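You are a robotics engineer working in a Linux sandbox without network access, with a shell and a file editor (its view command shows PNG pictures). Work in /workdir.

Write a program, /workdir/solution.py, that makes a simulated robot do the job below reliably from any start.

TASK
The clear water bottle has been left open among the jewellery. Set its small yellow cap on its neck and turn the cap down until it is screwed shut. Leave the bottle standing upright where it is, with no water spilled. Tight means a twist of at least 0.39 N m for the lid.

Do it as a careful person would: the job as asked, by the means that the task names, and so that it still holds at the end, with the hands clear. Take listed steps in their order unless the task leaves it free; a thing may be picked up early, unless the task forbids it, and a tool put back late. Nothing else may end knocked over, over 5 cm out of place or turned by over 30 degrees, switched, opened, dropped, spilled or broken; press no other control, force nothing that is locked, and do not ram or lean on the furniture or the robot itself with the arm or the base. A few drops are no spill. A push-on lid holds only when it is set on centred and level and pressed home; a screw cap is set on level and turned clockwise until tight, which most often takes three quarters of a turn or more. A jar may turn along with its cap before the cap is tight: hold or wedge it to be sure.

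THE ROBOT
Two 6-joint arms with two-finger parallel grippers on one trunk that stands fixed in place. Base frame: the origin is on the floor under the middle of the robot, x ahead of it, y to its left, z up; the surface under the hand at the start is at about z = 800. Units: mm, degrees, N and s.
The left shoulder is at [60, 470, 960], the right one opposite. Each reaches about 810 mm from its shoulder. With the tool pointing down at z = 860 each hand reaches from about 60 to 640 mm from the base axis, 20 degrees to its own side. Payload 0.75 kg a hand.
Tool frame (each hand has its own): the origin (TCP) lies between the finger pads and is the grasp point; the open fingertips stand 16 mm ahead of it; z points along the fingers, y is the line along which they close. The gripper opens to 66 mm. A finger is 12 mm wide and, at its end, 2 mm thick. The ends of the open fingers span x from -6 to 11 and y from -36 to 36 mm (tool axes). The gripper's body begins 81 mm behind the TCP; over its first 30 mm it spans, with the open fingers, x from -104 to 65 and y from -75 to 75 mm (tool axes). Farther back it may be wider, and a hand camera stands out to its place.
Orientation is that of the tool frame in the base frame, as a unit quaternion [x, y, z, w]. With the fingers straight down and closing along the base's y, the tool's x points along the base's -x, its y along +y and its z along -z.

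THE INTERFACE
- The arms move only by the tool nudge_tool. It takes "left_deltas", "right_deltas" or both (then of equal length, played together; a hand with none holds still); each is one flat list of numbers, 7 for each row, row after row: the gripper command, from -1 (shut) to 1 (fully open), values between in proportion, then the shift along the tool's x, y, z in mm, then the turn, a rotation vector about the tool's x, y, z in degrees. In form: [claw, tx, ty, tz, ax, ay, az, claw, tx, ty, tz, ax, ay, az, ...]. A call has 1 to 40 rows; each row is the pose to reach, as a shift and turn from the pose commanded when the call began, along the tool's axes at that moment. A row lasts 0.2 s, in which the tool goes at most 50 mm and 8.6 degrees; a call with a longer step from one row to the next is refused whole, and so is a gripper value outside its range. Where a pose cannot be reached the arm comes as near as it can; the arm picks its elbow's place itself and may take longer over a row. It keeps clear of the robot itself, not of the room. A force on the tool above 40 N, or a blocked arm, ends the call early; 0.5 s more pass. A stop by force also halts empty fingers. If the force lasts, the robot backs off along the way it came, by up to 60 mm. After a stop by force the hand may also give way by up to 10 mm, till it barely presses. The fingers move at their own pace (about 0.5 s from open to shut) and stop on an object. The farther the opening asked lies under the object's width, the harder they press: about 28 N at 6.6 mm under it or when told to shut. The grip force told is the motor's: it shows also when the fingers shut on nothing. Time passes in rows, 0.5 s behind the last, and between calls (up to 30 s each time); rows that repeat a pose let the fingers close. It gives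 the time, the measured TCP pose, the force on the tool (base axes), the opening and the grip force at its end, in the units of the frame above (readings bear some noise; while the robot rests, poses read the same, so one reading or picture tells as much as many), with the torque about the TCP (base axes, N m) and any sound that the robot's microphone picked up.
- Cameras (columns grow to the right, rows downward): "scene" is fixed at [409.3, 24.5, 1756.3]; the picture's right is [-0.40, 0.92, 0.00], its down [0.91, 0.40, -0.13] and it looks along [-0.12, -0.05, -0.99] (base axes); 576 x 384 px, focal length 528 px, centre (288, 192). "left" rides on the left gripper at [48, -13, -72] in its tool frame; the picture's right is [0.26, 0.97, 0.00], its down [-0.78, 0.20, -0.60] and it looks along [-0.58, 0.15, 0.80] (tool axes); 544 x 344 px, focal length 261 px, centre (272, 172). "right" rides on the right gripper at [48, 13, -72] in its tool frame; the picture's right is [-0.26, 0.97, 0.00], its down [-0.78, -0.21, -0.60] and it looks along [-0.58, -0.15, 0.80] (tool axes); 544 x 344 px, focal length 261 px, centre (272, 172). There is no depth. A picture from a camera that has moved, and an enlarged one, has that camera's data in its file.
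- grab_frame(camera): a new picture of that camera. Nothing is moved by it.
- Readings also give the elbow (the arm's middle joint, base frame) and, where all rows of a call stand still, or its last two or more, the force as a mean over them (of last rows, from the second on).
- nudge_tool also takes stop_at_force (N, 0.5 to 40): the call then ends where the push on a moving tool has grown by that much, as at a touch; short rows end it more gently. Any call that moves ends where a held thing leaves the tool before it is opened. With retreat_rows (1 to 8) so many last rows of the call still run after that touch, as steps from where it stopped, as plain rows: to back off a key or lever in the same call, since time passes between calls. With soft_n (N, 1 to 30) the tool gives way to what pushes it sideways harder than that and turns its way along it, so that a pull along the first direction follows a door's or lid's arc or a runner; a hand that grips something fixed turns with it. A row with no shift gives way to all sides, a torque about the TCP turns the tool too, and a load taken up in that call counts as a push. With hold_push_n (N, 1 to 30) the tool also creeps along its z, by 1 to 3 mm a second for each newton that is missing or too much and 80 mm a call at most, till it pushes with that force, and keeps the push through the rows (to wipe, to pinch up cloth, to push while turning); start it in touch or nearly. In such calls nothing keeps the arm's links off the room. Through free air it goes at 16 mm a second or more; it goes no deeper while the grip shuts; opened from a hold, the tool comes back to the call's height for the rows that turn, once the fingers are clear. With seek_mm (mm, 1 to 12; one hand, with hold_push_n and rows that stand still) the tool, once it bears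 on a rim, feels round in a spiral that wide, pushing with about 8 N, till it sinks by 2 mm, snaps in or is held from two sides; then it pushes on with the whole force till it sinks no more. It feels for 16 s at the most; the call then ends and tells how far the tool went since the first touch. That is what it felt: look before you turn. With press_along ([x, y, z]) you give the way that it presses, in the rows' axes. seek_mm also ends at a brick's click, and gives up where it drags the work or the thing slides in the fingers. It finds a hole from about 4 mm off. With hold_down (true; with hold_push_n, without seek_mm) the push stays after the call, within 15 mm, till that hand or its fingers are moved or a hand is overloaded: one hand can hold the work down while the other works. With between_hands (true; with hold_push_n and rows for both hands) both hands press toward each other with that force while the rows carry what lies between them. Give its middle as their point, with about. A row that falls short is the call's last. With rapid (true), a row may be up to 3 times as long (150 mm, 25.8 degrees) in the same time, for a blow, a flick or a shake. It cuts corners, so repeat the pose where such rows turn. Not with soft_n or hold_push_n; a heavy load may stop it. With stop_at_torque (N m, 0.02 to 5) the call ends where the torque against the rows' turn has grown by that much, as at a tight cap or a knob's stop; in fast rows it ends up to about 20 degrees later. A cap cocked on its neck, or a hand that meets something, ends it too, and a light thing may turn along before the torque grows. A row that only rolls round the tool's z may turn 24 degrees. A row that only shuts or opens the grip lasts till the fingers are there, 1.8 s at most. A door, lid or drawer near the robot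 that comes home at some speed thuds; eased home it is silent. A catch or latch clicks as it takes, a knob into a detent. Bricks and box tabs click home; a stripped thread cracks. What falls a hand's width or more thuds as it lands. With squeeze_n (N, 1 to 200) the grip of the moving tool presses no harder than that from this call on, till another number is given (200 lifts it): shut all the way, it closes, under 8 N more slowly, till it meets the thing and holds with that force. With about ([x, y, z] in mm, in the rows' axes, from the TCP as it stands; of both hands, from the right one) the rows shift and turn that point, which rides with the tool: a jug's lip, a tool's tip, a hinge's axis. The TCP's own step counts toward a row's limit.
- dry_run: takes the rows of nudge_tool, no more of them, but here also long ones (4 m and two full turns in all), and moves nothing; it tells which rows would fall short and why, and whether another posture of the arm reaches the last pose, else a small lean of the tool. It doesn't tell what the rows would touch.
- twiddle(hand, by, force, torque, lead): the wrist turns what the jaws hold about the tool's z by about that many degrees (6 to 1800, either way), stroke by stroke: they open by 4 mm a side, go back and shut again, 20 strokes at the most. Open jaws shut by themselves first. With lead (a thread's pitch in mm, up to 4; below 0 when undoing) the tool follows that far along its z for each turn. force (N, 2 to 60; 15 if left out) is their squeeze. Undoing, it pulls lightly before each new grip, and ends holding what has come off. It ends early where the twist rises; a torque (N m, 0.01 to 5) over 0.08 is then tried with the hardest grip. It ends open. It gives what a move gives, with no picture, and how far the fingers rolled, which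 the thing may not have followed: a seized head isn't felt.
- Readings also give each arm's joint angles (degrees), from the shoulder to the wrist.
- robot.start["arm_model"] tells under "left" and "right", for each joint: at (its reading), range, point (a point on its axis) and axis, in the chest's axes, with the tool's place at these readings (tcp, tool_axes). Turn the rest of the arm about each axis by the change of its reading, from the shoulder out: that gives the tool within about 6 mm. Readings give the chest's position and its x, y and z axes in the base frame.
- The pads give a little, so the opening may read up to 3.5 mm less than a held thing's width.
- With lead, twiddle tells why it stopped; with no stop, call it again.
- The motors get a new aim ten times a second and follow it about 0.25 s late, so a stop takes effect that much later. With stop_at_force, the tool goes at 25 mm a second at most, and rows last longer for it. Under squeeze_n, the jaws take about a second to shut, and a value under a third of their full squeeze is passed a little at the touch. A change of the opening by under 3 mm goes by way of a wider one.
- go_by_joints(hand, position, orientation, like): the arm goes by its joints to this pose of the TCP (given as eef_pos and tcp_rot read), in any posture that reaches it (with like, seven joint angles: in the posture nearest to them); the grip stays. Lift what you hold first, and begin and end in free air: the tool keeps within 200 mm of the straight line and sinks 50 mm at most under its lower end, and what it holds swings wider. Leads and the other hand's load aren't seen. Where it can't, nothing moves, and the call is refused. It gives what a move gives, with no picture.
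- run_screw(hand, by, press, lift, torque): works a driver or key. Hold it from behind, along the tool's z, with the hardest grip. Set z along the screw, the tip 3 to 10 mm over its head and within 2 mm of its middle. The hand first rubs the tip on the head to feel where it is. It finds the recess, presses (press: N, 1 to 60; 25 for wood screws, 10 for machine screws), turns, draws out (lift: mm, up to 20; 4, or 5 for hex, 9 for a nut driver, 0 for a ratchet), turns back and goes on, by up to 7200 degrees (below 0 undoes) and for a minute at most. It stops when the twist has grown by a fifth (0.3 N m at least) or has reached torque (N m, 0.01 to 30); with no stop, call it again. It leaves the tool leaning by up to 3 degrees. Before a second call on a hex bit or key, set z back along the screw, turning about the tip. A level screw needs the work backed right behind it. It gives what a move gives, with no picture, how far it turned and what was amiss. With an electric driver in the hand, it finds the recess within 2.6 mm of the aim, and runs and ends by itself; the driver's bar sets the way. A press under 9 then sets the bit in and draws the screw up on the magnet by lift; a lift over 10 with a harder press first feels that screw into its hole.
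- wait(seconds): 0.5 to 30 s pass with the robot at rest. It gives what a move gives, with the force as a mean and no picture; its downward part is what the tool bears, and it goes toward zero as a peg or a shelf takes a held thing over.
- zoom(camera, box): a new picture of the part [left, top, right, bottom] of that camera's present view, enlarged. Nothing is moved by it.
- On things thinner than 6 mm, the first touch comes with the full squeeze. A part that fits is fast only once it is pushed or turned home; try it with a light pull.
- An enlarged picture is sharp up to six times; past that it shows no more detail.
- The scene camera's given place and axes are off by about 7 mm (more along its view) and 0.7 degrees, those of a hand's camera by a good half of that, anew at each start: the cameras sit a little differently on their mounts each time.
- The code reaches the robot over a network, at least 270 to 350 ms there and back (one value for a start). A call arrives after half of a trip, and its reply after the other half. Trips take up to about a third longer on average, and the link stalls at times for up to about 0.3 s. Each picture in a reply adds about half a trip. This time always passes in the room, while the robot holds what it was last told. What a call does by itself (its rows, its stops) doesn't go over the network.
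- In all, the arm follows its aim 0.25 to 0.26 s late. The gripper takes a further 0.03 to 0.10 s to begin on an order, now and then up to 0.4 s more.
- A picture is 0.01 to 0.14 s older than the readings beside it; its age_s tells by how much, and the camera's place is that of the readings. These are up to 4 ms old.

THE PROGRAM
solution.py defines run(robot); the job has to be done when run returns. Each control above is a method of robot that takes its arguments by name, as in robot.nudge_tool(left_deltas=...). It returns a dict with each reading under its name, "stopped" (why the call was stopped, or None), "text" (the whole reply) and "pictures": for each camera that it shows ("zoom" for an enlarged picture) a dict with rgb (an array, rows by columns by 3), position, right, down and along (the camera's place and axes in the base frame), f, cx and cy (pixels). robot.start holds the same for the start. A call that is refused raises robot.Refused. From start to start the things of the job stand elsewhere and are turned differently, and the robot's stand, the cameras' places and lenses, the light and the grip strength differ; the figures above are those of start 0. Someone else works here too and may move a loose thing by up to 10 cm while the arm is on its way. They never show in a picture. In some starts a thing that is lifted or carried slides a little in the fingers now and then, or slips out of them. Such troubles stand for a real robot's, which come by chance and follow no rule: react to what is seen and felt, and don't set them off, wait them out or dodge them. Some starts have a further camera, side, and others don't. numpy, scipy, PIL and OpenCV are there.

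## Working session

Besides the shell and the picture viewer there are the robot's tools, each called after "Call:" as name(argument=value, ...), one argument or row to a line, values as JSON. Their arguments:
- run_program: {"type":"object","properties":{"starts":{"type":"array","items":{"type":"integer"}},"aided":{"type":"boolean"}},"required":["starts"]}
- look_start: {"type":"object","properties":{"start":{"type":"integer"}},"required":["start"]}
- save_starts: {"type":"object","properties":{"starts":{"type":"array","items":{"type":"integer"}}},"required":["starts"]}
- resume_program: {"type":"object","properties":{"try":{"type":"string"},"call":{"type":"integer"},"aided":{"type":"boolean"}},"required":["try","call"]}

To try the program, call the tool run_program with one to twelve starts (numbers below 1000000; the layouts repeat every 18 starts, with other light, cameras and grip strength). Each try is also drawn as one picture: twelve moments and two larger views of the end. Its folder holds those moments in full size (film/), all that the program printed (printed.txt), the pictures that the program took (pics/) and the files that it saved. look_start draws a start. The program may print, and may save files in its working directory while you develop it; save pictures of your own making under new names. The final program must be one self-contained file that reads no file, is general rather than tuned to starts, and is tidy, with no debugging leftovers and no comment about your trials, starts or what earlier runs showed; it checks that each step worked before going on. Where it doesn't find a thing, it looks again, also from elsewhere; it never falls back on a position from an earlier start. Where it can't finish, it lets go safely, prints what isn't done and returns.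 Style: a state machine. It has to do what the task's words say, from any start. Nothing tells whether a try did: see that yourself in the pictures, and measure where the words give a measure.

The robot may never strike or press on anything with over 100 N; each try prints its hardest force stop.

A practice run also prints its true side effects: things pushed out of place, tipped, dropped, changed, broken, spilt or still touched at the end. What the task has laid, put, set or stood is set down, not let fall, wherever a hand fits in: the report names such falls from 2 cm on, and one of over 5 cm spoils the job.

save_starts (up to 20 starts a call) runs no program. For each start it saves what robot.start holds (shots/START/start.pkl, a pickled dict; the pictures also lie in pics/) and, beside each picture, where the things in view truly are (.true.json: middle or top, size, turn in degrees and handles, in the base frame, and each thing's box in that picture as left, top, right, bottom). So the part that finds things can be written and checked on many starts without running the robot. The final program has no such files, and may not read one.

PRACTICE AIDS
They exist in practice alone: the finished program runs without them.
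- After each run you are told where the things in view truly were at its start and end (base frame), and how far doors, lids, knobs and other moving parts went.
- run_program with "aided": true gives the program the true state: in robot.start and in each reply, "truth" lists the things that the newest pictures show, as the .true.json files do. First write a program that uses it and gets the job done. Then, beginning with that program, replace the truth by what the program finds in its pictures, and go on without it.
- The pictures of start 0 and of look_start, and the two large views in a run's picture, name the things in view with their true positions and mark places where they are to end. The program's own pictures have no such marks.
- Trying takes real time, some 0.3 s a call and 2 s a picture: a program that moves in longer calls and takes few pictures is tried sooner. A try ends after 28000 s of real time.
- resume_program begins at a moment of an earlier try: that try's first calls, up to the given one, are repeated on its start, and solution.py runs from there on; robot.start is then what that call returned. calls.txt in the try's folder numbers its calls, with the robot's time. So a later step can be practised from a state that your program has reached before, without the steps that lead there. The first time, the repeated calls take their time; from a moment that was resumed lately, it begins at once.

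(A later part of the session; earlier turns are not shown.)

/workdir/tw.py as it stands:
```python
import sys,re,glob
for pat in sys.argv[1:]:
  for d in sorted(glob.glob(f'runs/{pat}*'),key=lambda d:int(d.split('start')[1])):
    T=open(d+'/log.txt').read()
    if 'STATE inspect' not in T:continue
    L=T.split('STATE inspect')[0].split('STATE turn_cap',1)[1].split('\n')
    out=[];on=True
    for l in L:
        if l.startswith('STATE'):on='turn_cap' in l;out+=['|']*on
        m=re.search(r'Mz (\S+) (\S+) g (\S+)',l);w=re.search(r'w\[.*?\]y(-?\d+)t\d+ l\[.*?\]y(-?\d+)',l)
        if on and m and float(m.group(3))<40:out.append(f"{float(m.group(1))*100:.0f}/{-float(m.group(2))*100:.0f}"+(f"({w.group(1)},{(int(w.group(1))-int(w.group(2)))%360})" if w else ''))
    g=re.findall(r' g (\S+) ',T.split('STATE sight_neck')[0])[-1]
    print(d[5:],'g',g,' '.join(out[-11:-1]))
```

Call:
run_program(
  starts=[5,9,3,10,15,17],
  aided=true,
)

```text
start 5: the program ran to its end; ended at 333 s after 230 calls; force stops 0; side effects: none; picture: runs/018_start5/film.png
truly, at the start (base frame, mm): water bottle middle [618.0, 89.0, 906.0], turned 115.0 degrees; lid middle [370.0, -80.0, 806.0], turned -90.0 degrees; rose gold butterfly bracelet chain middle [596.0, -143.0, 844.0]
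truly, at the end (base frame, mm): water bottle middle [617.0, 88.0, 906.0], turned 110.0 degrees; lid middle [617.0, 88.0, 1010.0], turned -6.0 degrees; rose gold marquise ring middle [529.0, -360.0, 820.0], turned -88.0 degrees; rose gold knot ring middle [559.0, -291.0, 820.0], turned -91.0 degrees; dull gold band middle [535.0, 305.0, 805.0], turned -80.0 degrees; green ring dish middle [550.0, 290.0, 809.0], turned -90.0 degrees; pearl sprig ring middle [552.0, -359.0, 820.0], turned -88.0 degrees; dull silver twist ring middle [562.0, 272.0, 805.0], turned -30.0 degrees; gold bar ring middle [510.0, -423.0, 820.0], turned -91.0 degrees; rose gold spiral ring middle [572.0, -358.0, 819.0], turned -88.0 degrees; rose gold bar ring middle [531.0, -424.0, 820.0], turned -91.0 degrees; shell ring tray middle [564.0, -359.0, 811.0], turned -88.0 degrees; knot ring tray middle [594.0, -292.0, 811.0], turned -91.0 degrees; bracelet display block middle [618.0, -182.0, 827.0], turned -90.0 degrees; rose gold wreath ring middle [552.0, -422.0, 819.0], turned -91.0 degrees; white shell ring middle [593.0, -359.0, 819.0], turned -88.0 degrees
truly, parts that move: cleaner start key slides from 0 (shut) to 2 (open) mm: -0 at the start, -0 to -0 on the way, -0 at the end; cleaner lid turns from 0 (shut) to 105 (open) degrees: -0 at the start, -0 to -0 on the way, -0 at the end
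Done: the cap is screwed home, turned 299 degrees to 0.61 N m.

start 9: the program ran to its end; ended at 240 s after 176 calls; force stops 0; side effects: none; picture: runs/018_start9/film.png
truly, at the start (base frame, mm): water bottle middle [478.0, -3.0, 907.0], turned -115.0 degrees; lid middle [370.0, -80.0, 806.0], turned -90.0 degrees; rose gold butterfly bracelet middle [599.0, -182.0, 854.0], turned -88.0 degrees; rose gold butterfly bracelet chain middle [596.0, -143.0, 844.0]; rose gold marquise ring middle [530.0, -359.0, 820.0], turned -88.0 degrees; silver knot ring middle [581.0, -290.0, 820.0], turned -92.0 degrees; pearl sprig ring middle [552.0, -359.0, 820.0], turned -88.0 degrees; silver butterfly bracelet middle [636.0, -181.0, 854.0], turned -88.0 degrees; gold bar ring middle [510.0, -423.0, 820.0], turned -91.0 degrees; bracelet display block middle [618.0, -182.0, 827.0], turned -90.0 degrees; silver butterfly bracelet chain middle [636.0, -219.0, 846.0]; silver butterfly bracelet chain middle [634.0, -144.0, 846.0]; cleaning drawer middle [403.0, 90.0, 699.0], slid to 0.0 (shut 0.0, open 280.0); rose gold spiral ring middle [573.0, -358.0, 819.0], turned -88.0 degrees; rose gold blossom ring middle [602.0, -292.0, 819.0], turned -91.0 degrees; knot ring tray middle [595.0, -292.0, 811.0], turned -91.0 degrees
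truly, at the end (base frame, mm): water bottle middle [486.0, -3.0, 907.0], turned -121.0 degrees; lid middle [485.0, -3.0, 1011.0], turned -21.0 degrees; rose gold marquise ring middle [530.0, -359.0, 820.0], turned -88.0 degrees; rose gold butterfly bracelet middle [599.0, -182.0, 854.0], turned -88.0 degrees; dull gold band middle [535.0, 305.0, 805.0], turned -80.0 degrees; pearl sprig ring middle [552.0, -359.0, 820.0], turned -88.0 degrees; gold bar ring middle [510.0, -423.0, 820.0], turned -91.0 degrees; rose gold butterfly bracelet chain middle [596.0, -143.0, 844.0]; silver knot ring middle [581.0, -290.0, 820.0], turned -92.0 degrees; green ring dish middle [550.0, 290.0, 809.0], turned -90.0 degrees; dull silver twist ring middle [562.0, 272.0, 805.0], turned -30.0 degrees; rose gold bar ring middle [531.0, -424.0, 820.0], turned -91.0 degrees; rose gold spiral ring middle [573.0, -358.0, 819.0], turned -88.0 degrees; shell ring tray middle [564.0, -359.0, 811.0], turned -88.0 degrees; rose gold blossom ring middle [602.0, -292.0, 819.0], turned -91.0 degrees; silver butterfly bracelet middle [636.0, -181.0, 854.0], turned -88.0 degrees
truly, parts that move: cleaning drawer slides from 0 (shut) to 280 (open) mm: 0 at the start, 0 to 0 on the way, 0 at the end; cleaner start key slides from 0 (shut) to 2 (open) mm: -0 at the start, -0 to -0 on the way, -0 at the end
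Done: the cap is screwed home, turned 286 degrees to 0.59 N m.

start 3: the program ran to its end; ended at 246 s after 166 calls; force stops 0; side effects: none; picture: runs/018_start3/film.png
truly, at the start (base frame, mm): water bottle middle [415.0, 125.0, 906.0], turned 82.0 degrees; lid middle [370.0, -80.0, 806.0], turned -90.0 degrees; green ring dish middle [550.0, 290.0, 809.0], turned -90.0 degrees; rose gold butterfly bracelet chain middle [596.0, -143.0, 844.0]; rose gold butterfly bracelet chain middle [599.0, -220.0, 844.0]
truly, at the end (base frame, mm): water bottle middle [414.0, 126.0, 906.0], turned 77.0 degrees; lid middle [414.0, 126.0, 1010.0], turned -7.0 degrees; rose gold marquise ring middle [529.0, -360.0, 820.0], turned -88.0 degrees; rose gold knot ring middle [559.0, -291.0, 820.0], turned -91.0 degrees; dull gold band middle [535.0, 305.0, 805.0], turned -80.0 degrees; rose gold butterfly bracelet chain middle [599.0, -220.0, 844.0]; scale tare key middle [498.0, 414.0, 819.0], slid to -0.0 (shut 0.0, open 2.0); green ring dish middle [550.0, 290.0, 809.0], turned -90.0 degrees; pearl sprig ring middle [552.0, -359.0, 820.0], turned -88.0 degrees; rose gold butterfly bracelet chain middle [596.0, -143.0, 844.0]; dull silver twist ring middle [562.0, 272.0, 805.0], turned -30.0 degrees; silver knot ring middle [581.0, -291.0, 820.0], turned -92.0 degrees; rose gold spiral ring middle [572.0, -358.0, 819.0], turned -88.0 degrees; shell ring tray middle [564.0, -359.0, 811.0], turned -88.0 degrees; silver butterfly bracelet middle [636.0, -181.0, 854.0], turned -88.0 degrees; knot ring tray middle [594.0, -292.0, 811.0], turned -91.0 degrees
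truly, parts that move: scale tare key slides from 0 (shut) to 2 (open) mm: -0 at the start, -0 to -0 on the way, -0 at the end; cleaner start key slides from 0 (shut) to 2 (open) mm: -0 at the start, -0 to -0 on the way, -0 at the end; cleaner lid turns from 0 (shut) to 105 (open) degrees: -0 at the start, -0 to -0 on the way, -0 at the end
Done: the cap is screwed home, turned 271 degrees to 0.66 N m.

start 10: the program ran to its end; ended at 232 s after 152 calls; force stops 0; side effects: none; picture: runs/018_start10/film.png
truly, at the start (base frame, mm): water bottle middle [437.0, 47.0, 906.0], turned 58.0 degrees; lid middle [370.0, -30.0, 806.0], turned -90.0 degrees; rose gold butterfly bracelet chain middle [596.0, -93.0, 844.0]; rose gold butterfly bracelet middle [599.0, -132.0, 854.0], turned -88.0 degrees
truly, at the end (base frame, mm): water bottle middle [434.0, 50.0, 906.0], turned 60.0 degrees; lid middle [434.0, 50.0, 1010.0], turned -41.0 degrees; rose gold marquise ring middle [530.0, -309.0, 820.0], turned -88.0 degrees; gold bar ring middle [510.0, -373.0, 820.0], turned -91.0 degrees; pearl sprig ring middle [552.0, -308.0, 820.0], turned -88.0 degrees; dull gold band middle [535.0, 355.0, 805.0], turned -80.0 degrees; rose gold bar ring middle [531.0, -373.0, 820.0], turned -91.0 degrees; rose gold butterfly bracelet middle [599.0, -132.0, 854.0], turned -88.0 degrees; rose gold butterfly bracelet chain middle [599.0, -170.0, 844.0]; green ring dish middle [550.0, 340.0, 809.0], turned -90.0 degrees; rose gold spiral ring middle [573.0, -308.0, 819.0], turned -88.0 degrees; dull silver twist ring middle [562.0, 322.0, 805.0], turned -30.0 degrees; shell ring tray middle [564.0, -309.0, 811.0], turned -88.0 degrees; rose gold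 wreath ring middle [552.0, -372.0, 819.0], turned -91.0 degrees; rose gold butterfly bracelet chain middle [596.0, -93.0, 844.0]; wreath ring tray middle [545.0, -375.0, 811.0], turned -91.0 degrees
truly, parts that move: cleaner start key slides from 0 (shut) to 2 (open) mm: -0 at the start, -0 to -0 on the way, -0 at the end
Done: the cap is screwed home, turned 267 degrees to 0.64 N m.

start 15: the program ran to its end; ended at 215 s after 153 calls; force stops 0; side effects: none; picture: runs/018_start15/film.png
truly, at the start (base frame, mm): water bottle middle [477.0, -88.0, 907.0], turned -114.0 degrees; lid middle [370.0, -130.0, 806.0], turned -90.0 degrees; rose gold butterfly bracelet middle [599.0, -232.0, 854.0], turned -88.0 degrees; cleaning drawer middle [403.0, 40.0, 699.0], slid to 0.0 (shut 0.0, open 280.0); rose gold butterfly bracelet chain middle [596.0, -193.0, 844.0]; rose gold knot ring middle [559.0, -341.0, 820.0], turned -91.0 degrees
truly, at the end (base frame, mm): water bottle middle [477.0, -90.0, 907.0], turned -129.0 degrees; lid middle [475.0, -90.0, 1011.0], turned -8.0 degrees; scale tare key middle [498.0, 364.0, 819.0], slid to -0.0 (shut 0.0, open 2.0); dull gold band middle [535.0, 255.0, 805.0], turned -80.0 degrees; rose gold butterfly bracelet middle [599.0, -232.0, 854.0], turned -88.0 degrees; green ring dish middle [550.0, 240.0, 809.0], turned -90.0 degrees; rose gold butterfly bracelet chain middle [596.0, -193.0, 844.0]; dull silver twist ring middle [562.0, 222.0, 805.0], turned -30.0 degrees; rose gold butterfly bracelet chain middle [599.0, -270.0, 844.0]; rose gold knot ring middle [559.0, -341.0, 820.0], turned -91.0 degrees; rose gold marquise ring middle [530.0, -409.0, 820.0], turned -88.0 degrees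; silver knot ring middle [581.0, -340.0, 820.0], turned -92.0 degrees; jewellery scale middle [545.0, 400.0, 811.0], turned -90.0 degrees; pearl sprig ring middle [552.0, -409.0, 820.0], turned -88.0 degrees; bracelet display block middle [618.0, -232.0, 827.0], turned -90.0 degrees; silver butterfly bracelet chain middle [636.0, -269.0, 846.0]
truly, parts that move: cleaning drawer slides from 0 (shut) to 280 (open) mm: 0 at the start, 0 to 0 on the way, 0 at the end; scale tare key slides from 0 (shut) to 2 (open) mm: -0 at the start, -0 to -0 on the way, -0 at the end
Done: the cap is screwed home, turned 324 degrees to 0.62 N m.

start 17: the program ran to its end; ended at 222 s after 154 calls; force stops 0; side effects: none; picture: runs/018_start17/film.png
truly, at the start (base frame, mm): water bottle middle [443.0, 82.0, 906.0], turned 32.0 degrees; lid middle [370.0, -30.0, 806.0], turned -90.0 degrees; rose gold butterfly bracelet middle [599.0, -132.0, 854.0], turned -88.0 degrees; rose gold butterfly bracelet chain middle [596.0, -93.0, 844.0]; green ring dish middle [550.0, 340.0, 809.0], turned -90.0 degrees
truly, at the end (base frame, mm): water bottle middle [447.0, 85.0, 906.0], turned 29.0 degrees; lid middle [447.0, 85.0, 1010.0], turned -49.0 degrees; rose gold marquise ring middle [530.0, -309.0, 820.0], turned -88.0 degrees; gold bar ring middle [510.0, -373.0, 820.0], turned -91.0 degrees; pearl sprig ring middle [552.0, -308.0, 820.0], turned -88.0 degrees; rose gold bar ring middle [531.0, -373.0, 820.0], turned -91.0 degrees; rose gold butterfly bracelet middle [599.0, -132.0, 854.0], turned -88.0 degrees; rose gold spiral ring middle [573.0, -308.0, 819.0], turned -88.0 degrees; shell ring tray middle [564.0, -309.0, 811.0], turned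 -88.0 degrees; rose gold wreath ring middle [552.0, -372.0, 819.0], turned -91.0 degrees; dull gold band middle [535.0, 355.0, 805.0], turned -80.0 degrees; green ring dish middle [550.0, 340.0, 809.0], turned -90.0 degrees; wreath ring tray middle [545.0, -375.0, 811.0], turned -91.0 degrees; dull silver twist ring middle [562.0, 322.0, 805.0], turned -30.0 degrees; rose gold butterfly bracelet chain middle [596.0, -93.0, 844.0]; knot ring tray middle [594.0, -242.0, 811.0], turned -91.0 degrees
truly, parts that move: cleaner start key slides from 0 (shut) to 2 (open) mm: -0 at the start, -0 to -0 on the way, -0 at the end
Done: the cap is screwed home, turned 286 degrees to 0.57 N m.
```

```bash
cd /workdir && python sm.py 018 | cut -c1-300; python tw.py 018
```

```text
start3  STD rt*4 OK | w[415, 125] d-1,1 yaw-5 tilt1 MISS 0 oor 0 stop 0 seek 1 over 11 F23 H ['10.4'] | 271 degrees to 0.66 N m.
start5  STD rt*8 OK | w[618, 89] d-1,-1 yaw-5 tilt1 MISS 0 oor 0 stop 0 seek 1 over 5 F33 H ['10.4'] | 299 degrees to 0.61 N m.
start9  STD rt*5 OK | w[478, -3] d8,0 yaw-6 tilt1 MISS 0 oor 0 stop 0 seek 0 over 4 F31 H ['10.6'] | 286 degrees to 0.59 N m.
start10  STD rt*4 OK | w[437, 47] d-3,3 yaw2 tilt2 MISS 0 oor 0 stop 0 seek 1 over 4 F36 H ['10.4'] | 267 degrees to 0.64 N m.
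start15  STD rt*4 OK | w[477, -88] d0,-2 yaw-15 tilt2 MISS 0 oor 0 stop 0 seek 0 over 4 F21 H ['10.4'] | 324 degrees to 0.62 N m.
start17  STD rt*4 OK | w[443, 82] d4,3 yaw-3 tilt1 MISS 0 oor 0 stop 0 seek 0 over 4 F27 H ['10.6'] | 286 degrees to 0.57 N m.
018_start3 g 47.0 4/15(81,31) 13/-13(81,43) 22/9(81,53) 32/14(81,64) 55/19(81,71) -31/-8(81,70) | 83/28(81,81) 85/47(79,83) 86/49(77,84)
018_start5 g 49.0 | 7/7(113,78) 22/-9(113,88) 48/4(113,98) 73/21(112,103) -8/16(112,103) | 48/9(110,111) 74/61(110,114) 80/42(110,117)
018_start9 g 51.5 22/-3(-117,224) 26/3(-117,230) -9/-15(-117,230) | 27/7(-118,239) 41/27(-119,248) 43/26(-120,251) 61/44(-120,255) 75/48(-121,257) 75/44(-122,260)
018_start10 g 53.6 14/-17(60,45) 3/-7(60,56) 13/-24(60,67) 19/-16(60,79) 49/-3(60,89) 72/29(60,95) 58/31(60,95) | 84/47(60,100) 80/47(60,102)
018_start15 g 52.0 21/-15(-116,201) 21/-11(-116,212) 37/8(-116,222) 50/8(-117,230) 36/23(-120,230) 31/17(-123,231) 73/31(-128,234) 74/38(-128,236) 82/42(-129,238) 91/59(-130,240)
018_start17 g 49.9 23/-9(32,32) 27/3(32,43) 27/-10(32,50) 25/-5(32,50) | 44/10(32,62) 66/21(32,72) 76/24(31,75) 79/34(30,77) 78/46(29,79)
```

```bash
cd /workdir && wc -l main.py hook.py && sed -n 1,420p main.py
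```

```text
 1190 main.py
   77 hook.py
 1267 total
"""Screw the yellow cap onto the open water bottle, which stays where it stands.

The arm nearer to the bottle (the capper) takes the cap with its hand leaning, sets it on the
neck and turns it in strokes about the bottle's axis.  The other arm (the holder) holds the
bottle by its shoulder.  The arms' readings are off by more than the cap's play, so each hand
is steered by what its own camera sees.  Units: mm, degrees, N, N m.
"""
from collections import Counter, namedtuple
from functools import partial

import cv2
import numpy as np
from scipy.ndimage import map_coordinates
from scipy.optimize import least_squares
from scipy.spatial.transform import Rotation

UP = np.array([0.0, 0.0, 1.0])

# The things.  A profile lists (radius, height over the middle).
TABLE = 800.0
WORK_AREA = np.array([(200.0, -520.0), (800.0, 520.0)])
CAP_PROFILE = np.array([(15.5, -6.5), (16.0, -5.9), (16.0, -5.2), (15.5, 3.9), (15.05, 5.2),
                        (14.35, 6.05), (13.1, 6.5)])
RING_PROFILE = np.array([(15.35, -2.0), (15.35, 1.3), (14.8, 2.0)])  # yellow band on the neck
RING_BORE = 14.25
FLANGE_RADIUS = 16.4
INNER_EDGE_POINTS = 54
CAP_Z = TABLE + 6.5
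RING_Z = TABLE + 199.5
BOTTLE_HEIGHTS = TABLE + np.array([135.0, 190.0, 235.0, 300.0])
BOTTLE_RADII = np.array([32.0, 17.0, 17.0, -60.0])

# Heights of the cap's middle over the ring's.
ON_RIM = 20.5
ON_THREAD = 16.0
SCREWED_HOME = 11.6

# The arms and hands.  Points are in the tool's frame.
UPPER_ARM, FOREARM, WRIST_TO_TCP = 306.0, 300.0, 200.0
FULL_REACH = 604.0          # from the shoulder to the wrist
EASY_REACH = 588.0
STROKE_REACH = 552.0        # farther out, the joints' friction reads as a force that stops the arm
LEAN = 45.0
TRAVEL_Z = 1085.0
MEETING_PLACE = np.array([300.0, 0.0, 1130.0])
PICK_POINT = np.array([4.8, 0.0, 11.2])
TURN_POINT = np.array([5.5, 0.0, 9.8])
HOLD_BELOW_RING = 41.0
HOLD_WIDTH = 51.0           # of the bottle's shoulder there
SHOULDER_TAPER = 0.65       # mm of width for each mm down
HANDS_APART = 80.0          # least angle between the two hands round the bottle
HAND_BOXES = [((-8, 12), 40, (-20, 16)), ((-20, 30), 62, (-81, -20)), ((-35, 65), 75, (-115, -72)),
              ((-135, -35), 28, (-135, -78)), ((-45, 45), 45, (-240, -115))]
# Friction holds each joint until its aim is PLAY beyond the middle, which SAG tells.
PLAY = np.array([0.16, 1.05, 0.65, 0.22, 0.33, 0.22])
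SAG = np.array([0.0, -0.7, 0.0, 0.0, -0.2, 0.0])

TIGHT = 0.39
TWIST_AIM = 0.56
TWIST_RISING = 0.28


# ---------------------------------------------------------------- geometry

def norm(v):
    return float(np.linalg.norm(v))


def unit(v):
    return np.asarray(v, float) / norm(v)


def rotation(vector):
    return Rotation.from_rotvec(vector, degrees=True).as_matrix()


def rotation_vector(matrix):
    return Rotation.from_matrix(matrix).as_rotvec(degrees=True)


def angle_between(a, b):
    return float(np.degrees(np.arctan2(norm(np.cross(a, b)), a @ b)))


def aligning(a, b):
    """The least rotation that takes direction a to direction b."""
    axis = np.cross(a, b)
    return rotation(axis / (norm(axis) + 1e-12) * angle_between(a, b))


def bearing(v):
    return float(np.degrees(np.arctan2(v[1], v[0])))


def ahead(heading):
    return rotation(UP * heading)[:, 0]


def attitude(heading, lean):
    """Tool axes with the fingers leaning from straight down toward a heading, closing level."""
    return rotation(UP * heading) @ rotation([0, 180 - lean, 0])


def at_height(point, z):
    return np.array([point[0], point[1], z])


def frame_about(axis, toward):
    x = unit(toward - axis * (toward @ axis))
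    return np.c_[x, np.cross(axis, x), axis]


def circle(radius, z, degrees):
    a = np.radians(degrees)
    return np.c_[radius * np.cos(a), radius * np.sin(a), np.full(len(a), z)]


def best_first(scored):
    return sorted(scored, key=lambda entry: -entry[0])


def lattice(*ticks):
    return np.stack(np.meshgrid(*ticks), -1).reshape(-1, len(ticks))


def normals_of(tangents):
    return np.c_[tangents[:, 1], -tangents[:, 0]] / np.linalg.norm(tangents, axis=1)[:, None]


def bottle_clearance(position, axes, bottle):
    """The level gap between a hand at this pose and the bottle."""
    hull = np.concatenate([lattice(np.linspace(*x, 5), np.linspace(-y, y, 7), np.linspace(*z, 4))
                           for x, y, z in HAND_BOXES]) @ axes.T + position
    radii = np.interp(hull[:, 2], BOTTLE_HEIGHTS, BOTTLE_RADII)
    return float(np.min(np.linalg.norm(hull[:, :2] - bottle[:2], axis=1) - radii))


# ---------------------------------------------------------------- seeing

Sighting = namedtuple("Sighting", "centre axis contrast fit over_ring", defaults=[None])


class View:
    """A picture with its camera."""

    def __init__(self, picture, shift=0.0):
        self.rgb = np.asarray(picture["rgb"], np.float32)
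        self.position = np.asarray(picture["position"], float) + shift
        self.axes = np.c_[picture["right"], picture["down"], picture["along"]]
        self.f = float(picture["f"])
        self.middle = np.array([picture["cx"], picture["cy"]], float)
        self.size = np.array(self.rgb.shape[1::-1])

    def project(self, points):
        local = (points - self.position) @ self.axes
        return self.middle + self.f * local[..., :2] / np.maximum(local[..., 2:], 1.0)

    def ray(self, pixel):
        return unit(self.axes @ np.r_[(pixel - self.middle) / self.f, 1.0])

    def scale(self, point):
        """Pixels to the millimetre at a point."""
        return self.f / max((point - self.position) @ self.axes[:, 2], 10.0)

    def yellowness(self, blur):
        rgb = cv2.GaussianBlur(self.rgb, (0, 0), max(blur, 0.6))
        return 3 * (rgb[..., 1] - rgb[..., 2]) / (rgb.sum(-1) + 30)

    def brightness(self, blur):
        return np.log(cv2.GaussianBlur(self.rgb.mean(-1), (0, 0), max(blur, 0.6)) + 5)


def sample(image, pixels):
    return map_coordinates(image, [pixels[..., 1] - 0.5, pixels[..., 0] - 0.5], order=1, cval=np.nan)


def step_between(image, inside, outside):
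    return np.nan_to_num(sample(image, inside) - sample(image, outside))


def silhouette(view, profile, centre, frame, count=160):
    """Points (in the given frame) on a turned body's outline, and its normals in the picture."""
    surface = np.concatenate([circle(r, z, np.arange(0, 360, 3)) for r, z in profile])
    pixels = view.project(centre + surface @ frame.T)
    hull = cv2.convexHull(pixels.astype(np.float32), returnPoints=False).ravel()
    hull = np.r_[hull, hull[0]]
    sides = np.diff(pixels[hull], axis=0)
    length = np.r_[0, np.cumsum(np.linalg.norm(sides, axis=1))]
    marks = (np.arange(count) + 0.5) * length[-1] / count
    points = np.stack([np.interp(marks, length, column) for column in surface[hull].T], -1)
    return points, normals_of(sides[np.searchsorted(length, marks) - 1])


def cap_outline(view, centre, axis):
    frame = frame_about(axis, view.position - centre)
    points, normals = silhouette(view, CAP_PROFILE, centre, frame)
    return points @ frame.T, normals


def ring_outline(view, centre, axis):
    """As much of the ring as the neck and its flange leave in sight: the inner edge, then the outer."""
    frame = frame_about(axis, view.position - centre)
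    points, normals = silhouette(view, RING_PROFILE, centre, frame)
    steepness = unit(view.position - centre) @ axis
    from_above = steepness > 0.9
    visible = from_above | (points[:, 0] > -4)
    radius, z = RING_PROFILE[-1] if steepness > 0 else (FLANGE_RADIUS, RING_PROFILE[0, 1])
    radius, arc = (RING_BORE, 178) if from_above else (radius, 70)
    inner = circle(radius, z, np.linspace(-arc, arc, INNER_EDGE_POINTS))
    pixels = view.project(centre + inner @ frame.T)
    inward = normals_of(np.gradient(pixels, axis=0))
    inward *= np.sign(np.sum(inward * (view.project(centre + 2 * z * axis) - pixels)))
    return np.r_[inner, points[visible]] @ frame.T, np.r_[inward, normals[visible]]


def capped_neck_outline(height, view, centre, axis):
    """The cap together with the ring, over which it sits at this height."""
    cap, ring = cap_outline(view, centre, axis), ring_outline(view, centre - height * axis, axis)
    return np.r_[cap[0], ring[0] - height * axis], np.r_[cap[1], ring[1]]


def on_cap_top(outline, points, axis):
    """Which points of an outline edge the cap's top, where glare may turn yellow into white."""
    return (points @ axis > 5) & (outline is not ring_outline)


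def match_outline(view, outline, guess, axis, slack):
    """Slide an outline round a guess; give its best contrast and place at each depth, the best first."""
    scale, distance = view.scale(guess), norm(guess - view.position)
    yellow, bright = view.yellowness(0.5 * scale), view.brightness(0.5 * scale)
    frame = frame_about(unit(guess - view.position), view.axes[:, 0])
    ticks = np.arange(-slack, slack + 0.1, 1.1)
    shifts = lattice(ticks, ticks) @ frame[:, :2].T
    matches = []
    for depth in np.linspace(-slack, slack, 2 * round(slack / distance / 0.05) + 3)[1:-1] * 1.2:
        centre = guess + depth * frame[:, 2]
        points, normals = (a[::3] for a in outline(view, centre, axis))
        pixels = view.project(centre + shifts[:, None] + points)
        inside, outside = pixels - 0.8 * scale * normals, pixels + max(1.6 * scale, 1.8) * normals
        steps = step_between(yellow, inside, outside)
        if frame[:, 2] @ axis > -0.8:
            top = on_cap_top(outline, points, axis)
            steps[:, top] += 0.5 * step_between(bright, inside[:, top], outside[:, top])
        scores = np.tanh(steps / 0.15).mean(1)
        matches.append((float(scores.max()), centre + shifts[scores.argmax()]))
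    return best_first(matches)


def fit_outline(view, outline, centre, axis):
    """Draw an outline onto the picture's edges; give centre, axis and the share that fits."""
    scale, expected_axis = view.scale(centre), axis
    yellow, bright = view.yellowness(0.12 * scale), view.brightness(0.12 * scale)
    for span in (2.5, 2.0, 1.5, 1.2, 1.0, 0.8, 0.8):
        points, normals = outline(view, centre, axis)
        offsets = np.linspace(-1, 1, 61) * max(span * scale, 2.5)
        probes = view.project(centre + points)[:, None] + normals[:, None] * offsets[:, None]
        half = max(1.0, 0.2 * scale) * normals[:, None]
        steps = step_between(yellow, probes - half, probes + half)
        dimming = step_between(bright, probes - half, probes + half) * on_cap_top(outline, points, axis)[:, None]
        steps += dimming * (dimming.max(1) > 0.08)[:, None] * (1.0 if span < 1.3 else 0.5)
        strength = steps.max(1)
        weights = np.clip(strength / (np.percentile(strength, 60) + 1e-6), 0, 1) * (strength > 0.03)
        edges = probes[np.arange(len(points)), steps.argmax(1)]
        tilts = frame_about(axis, view.axes @ [1.0, 0.3, 0.2])[:, :2]
        # The ring looks thicker or thinner with the light, so its inner edge may shift as a whole.
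        loose = (np.arange(len(points)) < INNER_EDGE_POINTS) & (outline is ring_outline)

        def misses(change):
            moved = centre + change[:3] + points @ rotation(tilts @ change[3:5]).T
            return np.sum((view.project(moved) - edges) * normals, 1) / scale - change[5] * loose

        def residuals(change):
            miss, soft = misses(change), 0.15 * span
            tilt = np.degrees(rotation(tilts @ change[3:5]) @ axis - expected_axis)
            return np.r_[weights * np.sign(miss) * soft * np.sqrt(np.log1p((miss / soft) ** 2)),
                         0.02 * tilt, 0.002 * change[:3], 0.3 * change[5]]

        change = least_squares(residuals, np.zeros(6), method="lm", max_nfev=120).x
        fitting = (np.abs(misses(change)) < max(0.35, 1.2 / scale)) & (weights > 0.3)
        centre, axis = centre + change[:3], rotation(tilts @ change[3:5]) @ axis
    return centre, axis, float(fitting.mean())


def best_of(sightings):
    return max(filter(None, sightings), key=lambda seen: seen.fit + 0.3 * seen.contrast, default=None)


def best_fit(view, outline, matches, axis):
    """The best sighting that grows out of some rough matches, or None."""
    sightings = []
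    for contrast, place in matches:
        if contrast > max(0.22, 0.7 * matches[0][0]):
            centre, seen_axis, fit = fit_outline(view, outline, place, axis)
            contrast = match_outline(view, outline, centre, seen_axis, 1.1)[0][0]
            if fit > 0.45 and contrast > 0.22 and contrast + fit > 0.85:
                sightings.append(Sighting(centre, seen_axis, contrast, fit))
    return best_of(sightings)


def find(view, outline, guess, slack, axis=UP):
    """The cap or the ring within slack of a guess, or None."""
    seen = view and best_fit(view, outline, match_outline(view, outline, guess, axis, slack)[:4], axis)
    return seen if seen and norm(seen.centre - guess) < 1.7 * slack + 0.05 * norm(guess - view.position) else None


def find_loose_cap(view, guess, slack):
    """The cap within slack of a guess, whichever way up it lies, or None."""
    return best_of(find(view, cap_outline, guess, slack, axis) for axis in (UP, -UP))


def find_cap_on_neck(view, guess, slack, axis):
    """The cap within slack of a guess, with its height over the ring below it, or None."""
    if view is None:
        return None
    matches = [match for height in (10.5, 12.0, 13.5, 16.0, 19.5)
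               for match in match_outline(view, partial(capped_neck_outline, height), guess, axis, slack)[:2]]
    cap = best_fit(view, cap_outline, best_first(matches)[:5], axis)
    if cap is None or angle_between(cap.axis, axis) > 18:
        return None
    heights, frame = np.arange(9.0, 23.0, 0.2), frame_about(cap.axis, view.position - cap.centre)
    lower_edge = circle(*RING_PROFILE[0], np.linspace(-55, 55, 40)) @ frame.T
    inside, outside = (view.project(cap.centre + lower_edge - (heights + step)[:, None, None] * cap.axis)
                       for step in (-0.8, 0.8))
    steps = step_between(view.yellowness(0.4 * view.scale(cap.centre)), inside, outside).mean(1)
    return cap._replace(over_ring=float(heights[steps.argmax()]) if steps.max() > 0.1 else None)


def likely_places(view, outline, z, count=4):
    """The places at height z in the work area that look most like an outline in a wide view."""
    yellow = view.yellowness(0.8)
    spots = cv2.GaussianBlur(cv2.morphologyEx(yellow, cv2.MORPH_TOPHAT, np.ones(
        (7, 7) if outline is ring_outline else (41, 41), np.uint8)) * np.clip(yellow, 0, None), (0, 0), 1.5)
    matches = []
    for _ in range(150):
        pixel = cv2.minMaxLoc(spots)[3]
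        ray = view.ray(np.array(pixel) + 0.5)
        place = view.position + ray * (z - view.position[2]) / min(ray[2], -1e-3)
        cv2.circle(spots, pixel, max(5, int(14 * view.scale(place))), -1.0, -1)
        if np.all(place[:2] > WORK_AREA[0]) and np.all(place[:2] < WORK_AREA[1]):
            matches.append(match_outline(view, outline, place, UP, 19.0)[0])
            if len(matches) == 16:
                break
    places = []
    for _, place in best_first(matches):
        if all(norm(place - other) > 15 for other in places):
            places.append(place)
    return places[:count]


def mount_error(view, position, axes, opening):
    """How far a hand's camera sits off its stated place (tool axes), told by the fingertips."""
    edge, onward, within = [], [], []
    for side in (-1, 1):
        near = np.array([7.5, side * opening / 2, 16.0])
        far, back = near - [10, 0, 0], near + [0, 2.2 * side, 0]
        for start, way in ((near, far - near), (far, [-3.3, 0, -25]), (back, [4.8, 7 * side, -20])):
            for share in np.linspace(0.15, 0.85, 10):
                edge.append(start + share * np.array(way))
                onward.append(edge[-1] + unit(way))
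                within.append([2, side * (opening / 2 + 3), 6])
    edge, onward, within = (position + np.array(p) @ axes.T for p in (edge, onward, within))
    shift, score = np.zeros(3), 0.0
    for step, count, blur in ((2.0, 8, 3.0), (0.7, 4, 1.5), (0.2, 4, 0.8)):
        pixels = view.project(edge - shift)
        normals = normals_of(view.project(onward - shift) - pixels)
        normals *= 1.5 * blur * np.sign(np.sum(normals * (pixels - view.project(within - shift)), 1))[:, None]
        ticks = step * np.arange(-count, count + 1)
        shifts = shift + lattice(ticks, ticks, ticks)
        pixels = view.project(edge - shifts[:, None])
        scores = np.tanh(step_between(view.brightness(blur), pixels + normals, pixels - normals) / 0.6).mean(1)
        shift, score = shifts[scores.argmax()], float(scores.max())
    return axes.T @ shift, score


# ---------------------------------------------------------------- the robot

class Stopped(Exception):
    """A move ended early."""


class GiveUp(Exception):
    """The job cannot be finished."""


class Link:
    """The robot with its newest readings.  A stop leaves both arms commanded to where they are."""

    def __init__(self, robot):
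        self.robot = robot
        self.readings = dict(robot.start)
        self.arms = [Arm(self, "left"), Arm(self, "right")]

    def call(self, control, **arguments):
        reply = getattr(self.robot, control)(**arguments)
        self.readings.update(reply)
        if reply.get("stopped"):
            for arm in self.arms:
                arm.command = arm.pose
        return reply


class Camera:
    """A fixed camera."""

    aim_error = 0.012  # radians

    def __init__(self, link, name):
        self.link, self.name = link, name
        self.lens = View(link.robot.start["pictures"][name])

    def shift(self):
        return np.zeros(3)

    def placed(self):
        return self.lens

    def wide(self):
        return View(self.link.call("grab_frame", camera=self.name)["pictures"][self.name], self.shift())

    def close_up(self, point, radius):
```

```bash
cd /workdir && sed -n 420,820p main.py
```

```text
    def close_up(self, point, radius):
        """An enlarged picture round a point, or None where that is out of view."""
        lens = self.placed()
        pixel, half = lens.project(point), max(radius * lens.scale(point), 24) * np.array([1.3, 1.0])
        if np.any(pixel < 0) or np.any(pixel > lens.size):
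            return None
        box = np.r_[np.maximum(pixel - half, 0), np.minimum(pixel + half, lens.size)]
        reply = self.link.call("zoom", camera=self.name, box=[int(edge) for edge in box])
        return View(reply["pictures"]["zoom"], self.shift())

    def see(self, outline, guess, slack, axis=UP):
        return find(self.close_up(guess, 20 + slack), outline, guess, slack, axis)

    def confirm(self, outline, guess, z, slack=12.0):
        """Where a thing near the guess is, if its size in the picture suits the height z."""
        seen = self.see(outline, guess, slack)
        if seen is None or seen.contrast + seen.fit < 1.05:
            return None
        origin = self.placed().position
        ray, by_size = unit(seen.centre - origin), norm(seen.centre - origin)
        slope = max(-ray[2], 0.05)
        by_height = (origin[2] - z) / slope
        errors = np.array([0.03 * by_size, (8 + self.aim_error * by_size) / slope])
        if abs(by_size - by_height) > 2.5 * norm(errors):
            return None
        return at_height(origin + ray * np.average([by_size, by_height], weights=errors ** -2), z)

    def search(self, outline, z):
        """Where in the work area the cap or the ring is, or None."""
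        for guess in likely_places(self.wide(), outline, z):
            place = self.confirm(outline, guess, z)
            if place is not None:
                return place
        return None


class HandCamera(Camera):
    """A camera on a hand.  It gives places as that arm's readings have them."""

    aim_error = 0.07

    def __init__(self, arm):
        super().__init__(arm.link, arm.name)
        self.arm = arm
        self.mount = arm.axes.T @ (self.lens.position - arm.position)
        self.mount_axes = arm.axes.T @ self.lens.axes
        self.error = np.zeros(3)

    def shift(self):
        return self.arm.axes @ self.error

    def placed(self):
        self.lens.position = self.arm.point(self.mount + self.error)
        self.lens.axes = self.arm.axes @ self.mount_axes
        return self.lens

    def calibrate(self):
        self.error = np.zeros(3)
        self.error, score = mount_error(self.wide(), self.arm.position, self.arm.axes, self.arm.opening)
        return score > 0.25


class Arm:
    """One arm, moved to poses (position, axes) in the base frame."""

    def __init__(self, link, name):
        self.link, self.name = link, name
        self.side = 1 if name == "left" else -1
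        shoulder = link.robot.start["arm_model"][name]["point"][1]
        self.shoulder = link.readings["chest position"] + np.array(link.readings["chest axes"]).T @ shoulder
        self.command = self.pose
        self.claw = 1.0
        self.sag = SAG
        self.easy_posture = None
        self.camera = HandCamera(self)

    def reading(self, what):
        return np.array(self.link.readings[f"{self.name}_{what}"], float)

    @property
    def position(self):
        return self.reading("eef_pos")

    @property
    def axes(self):
        return Rotation.from_quat(self.reading("tcp_rot")).as_matrix()

    @property
    def pose(self):
        return self.position, self.axes

    @property
    def opening(self):
        return float(self.reading("grip_width"))

    @property
    def heading(self):
        return bearing(np.cross(self.axes[:, 1], UP))

    @property
    def has_cap(self):
        return self.claw < 0 and 28 < self.opening < 34

    @property
    def has_bottle(self):
        return self.claw < 0 and 36 < self.opening < 63

    def point(self, in_tool):
        return self.position + self.axes @ in_tool

    def distance_to(self, point):
        return norm((point - self.shoulder)[:2])

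    def bearing_to(self, point):
        return bearing(point - self.shoulder)

    def stretch(self, position, axes):
        return norm(position - WRIST_TO_TCP * axes[:, 2] - self.shoulder)

    def within_reach(self, position, axes):
        """The position, drawn level toward the shoulder as far as the arm's length demands."""
        wrist = position - WRIST_TO_TCP * axes[:, 2] - self.shoulder
        excess = norm(wrist[:2]) - np.sqrt(FULL_REACH ** 2 - wrist[2] ** 2)
        return position - max(excess, 0.0) * unit(at_height(wrist, 0))

    def elbow_and_wrist(self, position, axes):
        wrist, span = position - WRIST_TO_TCP * axes[:, 2], min(self.stretch(position, axes), FULL_REACH)
        along = (UPPER_ARM ** 2 - FOREARM ** 2 + span ** 2) / (2 * span)
        frame = frame_about(unit(wrist - self.shoulder), UP)
        return self.shoulder + frame @ [np.sqrt(UPPER_ARM ** 2 - along ** 2), 0, along], wrist

    def wrist_bend(self, position, axes):
        """The angle between forearm and hand.  With none, the wrist cannot turn sideways."""
        elbow, wrist = self.elbow_and_wrist(position, axes)
        return angle_between(wrist - elbow, axes[:, 2])

    def jacobian(self, position, axes):
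        """The tool's motion (see motion) for a degree of each joint."""
        elbow, wrist = self.elbow_and_wrist(position, axes)
        left = unit(np.cross(UP, wrist - self.shoulder))
        hinge = unit(np.cross(wrist - elbow, axes[:, 2]) + 1e-6 * left)
        directions = np.array([UP, left, left, unit(wrist - elbow), hinge * np.sign(hinge @ left), axes[:, 2]])
        levers = position - np.array([self.shoulder, self.shoulder, elbow, wrist, wrist, wrist])
        return np.radians(np.c_[np.cross(directions, levers), WRIST_TO_TCP * directions]).T

    @staticmethod
    def motion(start, end):
        """Shift and turn between two poses, the turn as an arc about the wrist."""
        return np.r_[end[0] - start[0], WRIST_TO_TCP * np.radians(rotation_vector(end[1] @ start[1].T))]

    def joint_change(self, pose, motion):
        jacobian = self.jacobian(*pose)
        return np.linalg.solve(jacobian.T @ jacobian + 0.02 * np.eye(6), jacobian.T @ motion)

    def check(self, reply):
        if reply["stopped"]:
            raise Stopped(reply["stopped"])
        if "out of reach" in reply["text"]:
            shortfall, self.command = norm(self.command[0] - self.position), self.pose
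            if shortfall > 40:
                raise Stopped(f"the {self.name} hand fell short of its goal")

    def nudge(self, rows, **options):
        return self.link.call("nudge_tool", **{f"{self.name}_deltas": [float(x) for x in rows]}, **options)

    def play(self, poses):
        for first in range(0, len(poses), 40):
            origin, frame = self.command
            rows = []
            for position, axes in poses[first:first + 40]:
                self.command = (self.within_reach(position, axes), axes)
                rows += [self.claw, *(frame.T @ (self.command[0] - origin)), *rotation_vector(frame.T @ axes)]
            self.check(self.nudge(rows))

    def go(self, position, axes=None, pace=25.0, free=True):
        """Command a straight move, pace mm a row.  A long one through free air shows the sag."""
        start = origin, frame = self.command
        turn = np.zeros(3) if axes is None else rotation_vector(axes @ frame.T)
        rows = int(max(norm(position - origin) / pace, norm(turn) / 6.0)) + 1
        self.play([(origin + (position - origin) * share, rotation(turn * share) @ frame)
                   for share in np.arange(1, rows + 1) / rows])
        if free and self.wrist_bend(*self.pose) > 15:
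            early, late = (self.joint_change(pose, self.motion(start, self.command)) for pose in (start, self.pose))
            steady = np.minimum(early * np.sign(late), np.abs(late)) > 2 * PLAY + 1.5
            lead = self.joint_change(self.pose, self.motion(self.pose, self.command))
            self.sag = np.where(steady, lead - PLAY * np.sign(late), self.sag)

    def steer(self, position, axes, pace=10.0, after=None):
        """Move to a pose, with each joint's aim leading by what its friction takes.

        In touch with something, give the pose aimed at before as after: no push builds up then.
        """
        goal = (self.within_reach(position, axes), axes)
        need = self.joint_change(goal, self.motion(after or self.pose, goal))
        lead = self.sag if after else self.joint_change(self.pose, self.motion(self.pose, self.command))
        lacking = self.sag + PLAY * np.sign(need) - lead
        enough = (np.abs(need) < 3) & (lacking * need < 0)
        offset = self.jacobian(*goal) @ (lead + np.where(enough, 0, lacking) * np.clip(np.abs(need) / 0.1, 0, 1))
        self.go(goal[0] + offset[:3], rotation(np.degrees(offset[3:] / WRIST_TO_TCP)) @ axes, pace, not after)

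    def swing(self, position, axes):
        """Go by the joints, which takes the wrist through its straight position; else go straight."""
        try:
            reply = self.link.call("go_by_joints", hand=self.name, position=position.tolist(), like=self.easy_posture,
                                   orientation=Rotation.from_matrix(axes).as_quat().tolist())
        except self.link.robot.Refused:
            self.go(position, axes)
        else:
            self.check(reply)
            self.command = (position, axes)

    def feel_in(self, direction):
        """Press lightly along a direction, feeling round until what is held sinks in; else back off."""
        along = self.command[1].T @ direction
        if not self.nudge([self.claw, 0, 0, 0, 0, 0, 0] * 10, hold_push_n=5, seek_mm=5,
                          press_along=along.tolist())["stopped"]:
            self.go(self.command[0] - 55 * direction, free=False)
            self.swing(*self.pose)  # the command has crept; this sets it anew

    def bear_down(self):
        """Press straight down with a few newtons."""
        goal = (self.position - 24 * UP, self.axes)
        self.steer(*goal, after=goal)

    def grip(self, claw):
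        self.claw = claw
        self.play([self.command] * 2)

    def let_go(self, claw=1.0):
        """Ease any downward push, then open the fingers."""
        self.steer(self.position + 0.5 * UP, self.axes, after=self.pose)
        self.grip(claw)

    def rise(self, z=TRAVEL_Z):
        if self.position[2] < z - 10:
            self.steer(at_height(self.position, z), self.axes, 25.0)

    def parking_pose(self, heading=45.0, lean=20.0):
        """The hand drawn back toward its shoulder, looking over the table."""
        heading *= -self.side
        return at_height(self.shoulder + 340 * ahead(heading), 1140), attitude(heading, lean)

    def offering_pose(self, roll):
        """The hand on its way from leaning down (roll 0) by the outer side to leaning up (roll 180)."""
        heading = self.bearing_to(MEETING_PLACE) + 25 * self.side
        detour = (110 * ahead(heading + 90 * self.side) + 45 * UP) * np.sin(np.radians(roll))
        return MEETING_PLACE + detour, rotation(ahead(heading) * roll * self.side) @ attitude(heading, LEAN)

    def park(self, heading=45.0, lean=20.0):
        if self.axes[2, 2] > 0.3:
            self.go(*self.offering_pose(90))
        if abs(self.axes[2, 1]) > 0.4:
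            self.go(*self.parking_pose())
        elif self.axes[2, 2] > -0.3 or abs(self.reading("joint angles")[4]) > 115:
            self.swing(*self.parking_pose())
        self.rise()
        self.go(*self.parking_pose(heading, lean), 35.0)


# ---------------------------------------------------------------- the job

class Job:
    """A state machine: each state is a method that checks its step and gives the next state."""

    VISITS = {"regrip": 30, "turn_cap": 30, "inspect": 3}  # how often a state may be entered; else 10

    def __init__(self, robot):
        self.link = Link(robot)
        self.arms = self.link.arms
        self.fixed_cameras = [Camera(self.link, name) for name in robot.start["pictures"]
                              if name not in ("left", "right")]
        self.fixed_cameras.sort(key=lambda camera: camera.lens.axes[2, 2])
        self.capper, self.holder = self.arms
        self.carrier = None                 # the arm that has the loose cap
        self.bottle = self.cap = None       # rough places of the ring and of the loose cap
        self.ring = self.axis = None        # the ring and the bottle's axis as the capper sees them
        self.held = self.held_axis = None   # the cap in the tool frame of the hand that has it
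        self.hold_heading = self.seat_heading = self.first_heading = self.last_heading = 0.0
        self.turn_lean = LEAN
        self.hold_command = None            # the holder's command while it holds the bottle down
        self.drift = np.zeros(3)            # how the neck seems to move for a degree of the capper's heading
        self.overturned = self.at_bottle = self.on_neck = False
        self.cap_height = ON_THREAD
        self.turned = self.twist = 0.0

    def run(self):
        state, visits = self.prepare, Counter()
        try:
            while state is not None:
                visits[state.__name__] += 1
                if visits[state.__name__] > self.VISITS.get(state.__name__, 10):
                    raise GiveUp(f"the step '{state.__name__}' keeps failing")
                try:
                    state = state()
                except Stopped:
                    state = self.recover
        except (GiveUp, self.link.robot.Refused) as reason:
            self.let_go_safely()
            where = "on the neck but not known to be tight" if self.on_neck else "not on the bottle"
            print(f"Not done: the cap is {where}; {reason}.")

    # ---- finding and planning

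    def look_for(self, outline, z):
        """Search with the fixed cameras, then with the free hands' from several places."""
        for camera in self.fixed_cameras:
            place = camera.search(outline, z)
            if place is not None:
                return place
        for heading, lean in ((45, 20), (45, 40), (20, 30), (70, 30), (0, 10), (30, 52), (45, 0)):
            for arm in self.arms:
                arm.park(heading, lean)
            for camera in [arm.camera for arm in self.arms if arm is not self.carrier] + self.fixed_cameras:
                place = camera.search(outline, z)
                if place is not None:
                    for arm in self.arms:
                        arm.park()
                    return place
        return None

    def find_bottle(self):
        self.bottle = self.look_for(ring_outline, RING_Z)
        if self.bottle is None:
            raise GiveUp("the bottle is nowhere to be seen")
        self.capper, self.holder = sorted(self.arms, key=lambda arm: arm.distance_to(self.bottle))
        self.plan_headings()

    def plan_headings(self):
        """Share the room round the bottle: the holder's heading, and the capper's stroke and lean."""
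        capper, holder, away = self.capper, self.holder, self.capper.side
        hold, top = self.bottle - HOLD_BELOW_RING * UP, self.bottle + 25 * UP
        self.hold_heading = holder.bearing_to(hold)
        for _ in range(25):
            if holder.stretch(hold, attitude(self.hold_heading + away, 90)) < FULL_REACH - 6:
                self.hold_heading += away
        free = [heading for heading in capper.bearing_to(top) + np.arange(-42, 43)
                if away * (self.hold_heading - heading) >= HANDS_APART]
        for self.turn_lean, reach, enough in ((LEAN, STROKE_REACH, 55), (52, STROKE_REACH, 50),
                                              (60, STROKE_REACH, 35), (60, EASY_REACH, 18)):
            headings = [heading for heading in free if capper.stretch(top, attitude(heading, self.turn_lean)) < reach]
            if len(headings) > min(enough, max(len(free) - 10, 18)):
                break
        if len(headings) < 18 or holder.distance_to(hold) > FULL_REACH + WRIST_TO_TCP + 25:
            raise GiveUp("the bottle stands beyond the reach of both hands together")
        self.first_heading, self.last_heading = headings[-1], headings[0]
        self.seat_heading = float(np.clip(capper.bearing_to(top), headings[0], headings[-1]))

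    def pick_heading(self, arm, cap):
        """The heading from which a hand gets at a cap on the table best, or None."""
        choices = []
        for change in range(-80, 81, 4):
            heading = arm.bearing_to(cap) + change
            axes = attitude(heading, LEAN)
            places = [cap - axes @ (PICK_POINT + [0, 0, back]) for back in (0, 90)]
            gap = min(bottle_clearance(place, axes, self.bottle) for place in places)
            bend = min(arm.wrist_bend(place, axes) for place in places)
            if gap > 8 and bend > 14 and max(arm.stretch(place, axes) for place in places) < EASY_REACH:
                choices.append((min(gap, 55) + 2 * min(bend, 25) - 0.3 * abs(change), heading))
        return max(choices)[1] if choices else None

    def choose_picker(self):
        """The arm for the loose cap.  An overturned cap changes hands, so it is the holder's first."""
        for arm in (self.holder, self.capper) if self.overturned else (self.capper, self.holder):
            if self.pick_heading(arm, self.cap) is not None:
                return arm
        raise GiveUp("the cap lies out of reach")

    def shared_spot(self):
        """The place on the table nearest to the cap's last one that both hands get at with ease."""
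        spots = lattice(np.arange(340, 421, 40), np.arange(-120, 121, 40), [CAP_Z])
        for spot in sorted(spots, key=lambda spot: norm(spot - self.cap)):
            if norm((spot - self.bottle)[:2]) > 110 and all(
                    self.pick_heading(arm, spot) is not None for arm in self.arms):
                return spot
        return self.cap

    def see_held_cap(self, view):
        """Sight the cap in the capper's fingers, where it was or has slid to, or None."""
        arm = self.capper
        cap = best_of(find(view, cap_outline, arm.point(self.held), slack, arm.axes @ self.held_axis)
                      for slack in (2.2, 9.0))
        if cap is None or cap.fit < 0.6:
            return None
        self.note_grasp(arm, cap)
        return cap

    def cap_is_seated(self):
        """Whether cap and ring, seen as one body, show the held cap down on the thread."""
        guess = self.capper.point(self.held)
        cap = find_cap_on_neck(self.capper.camera.close_up(guess - 6 * self.axis, 28.0), guess, 4.0, self.axis)
        return cap is not None and (cap.over_ring or ON_RIM) < ON_THREAD + 1

    def see_cap_over_ring(self, slack):
        """Sight the held cap and the ring in one picture.

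        Gives the cap's distance from the bottle's axis and its height over the ring, or None.
        """
        arm = self.capper
        guess = arm.point(self.held)
        view = arm.camera.close_up((self.ring + guess) / 2, 22 + (norm(guess - self.ring) + slack) / 2)
        cap = self.see_held_cap(view)
```

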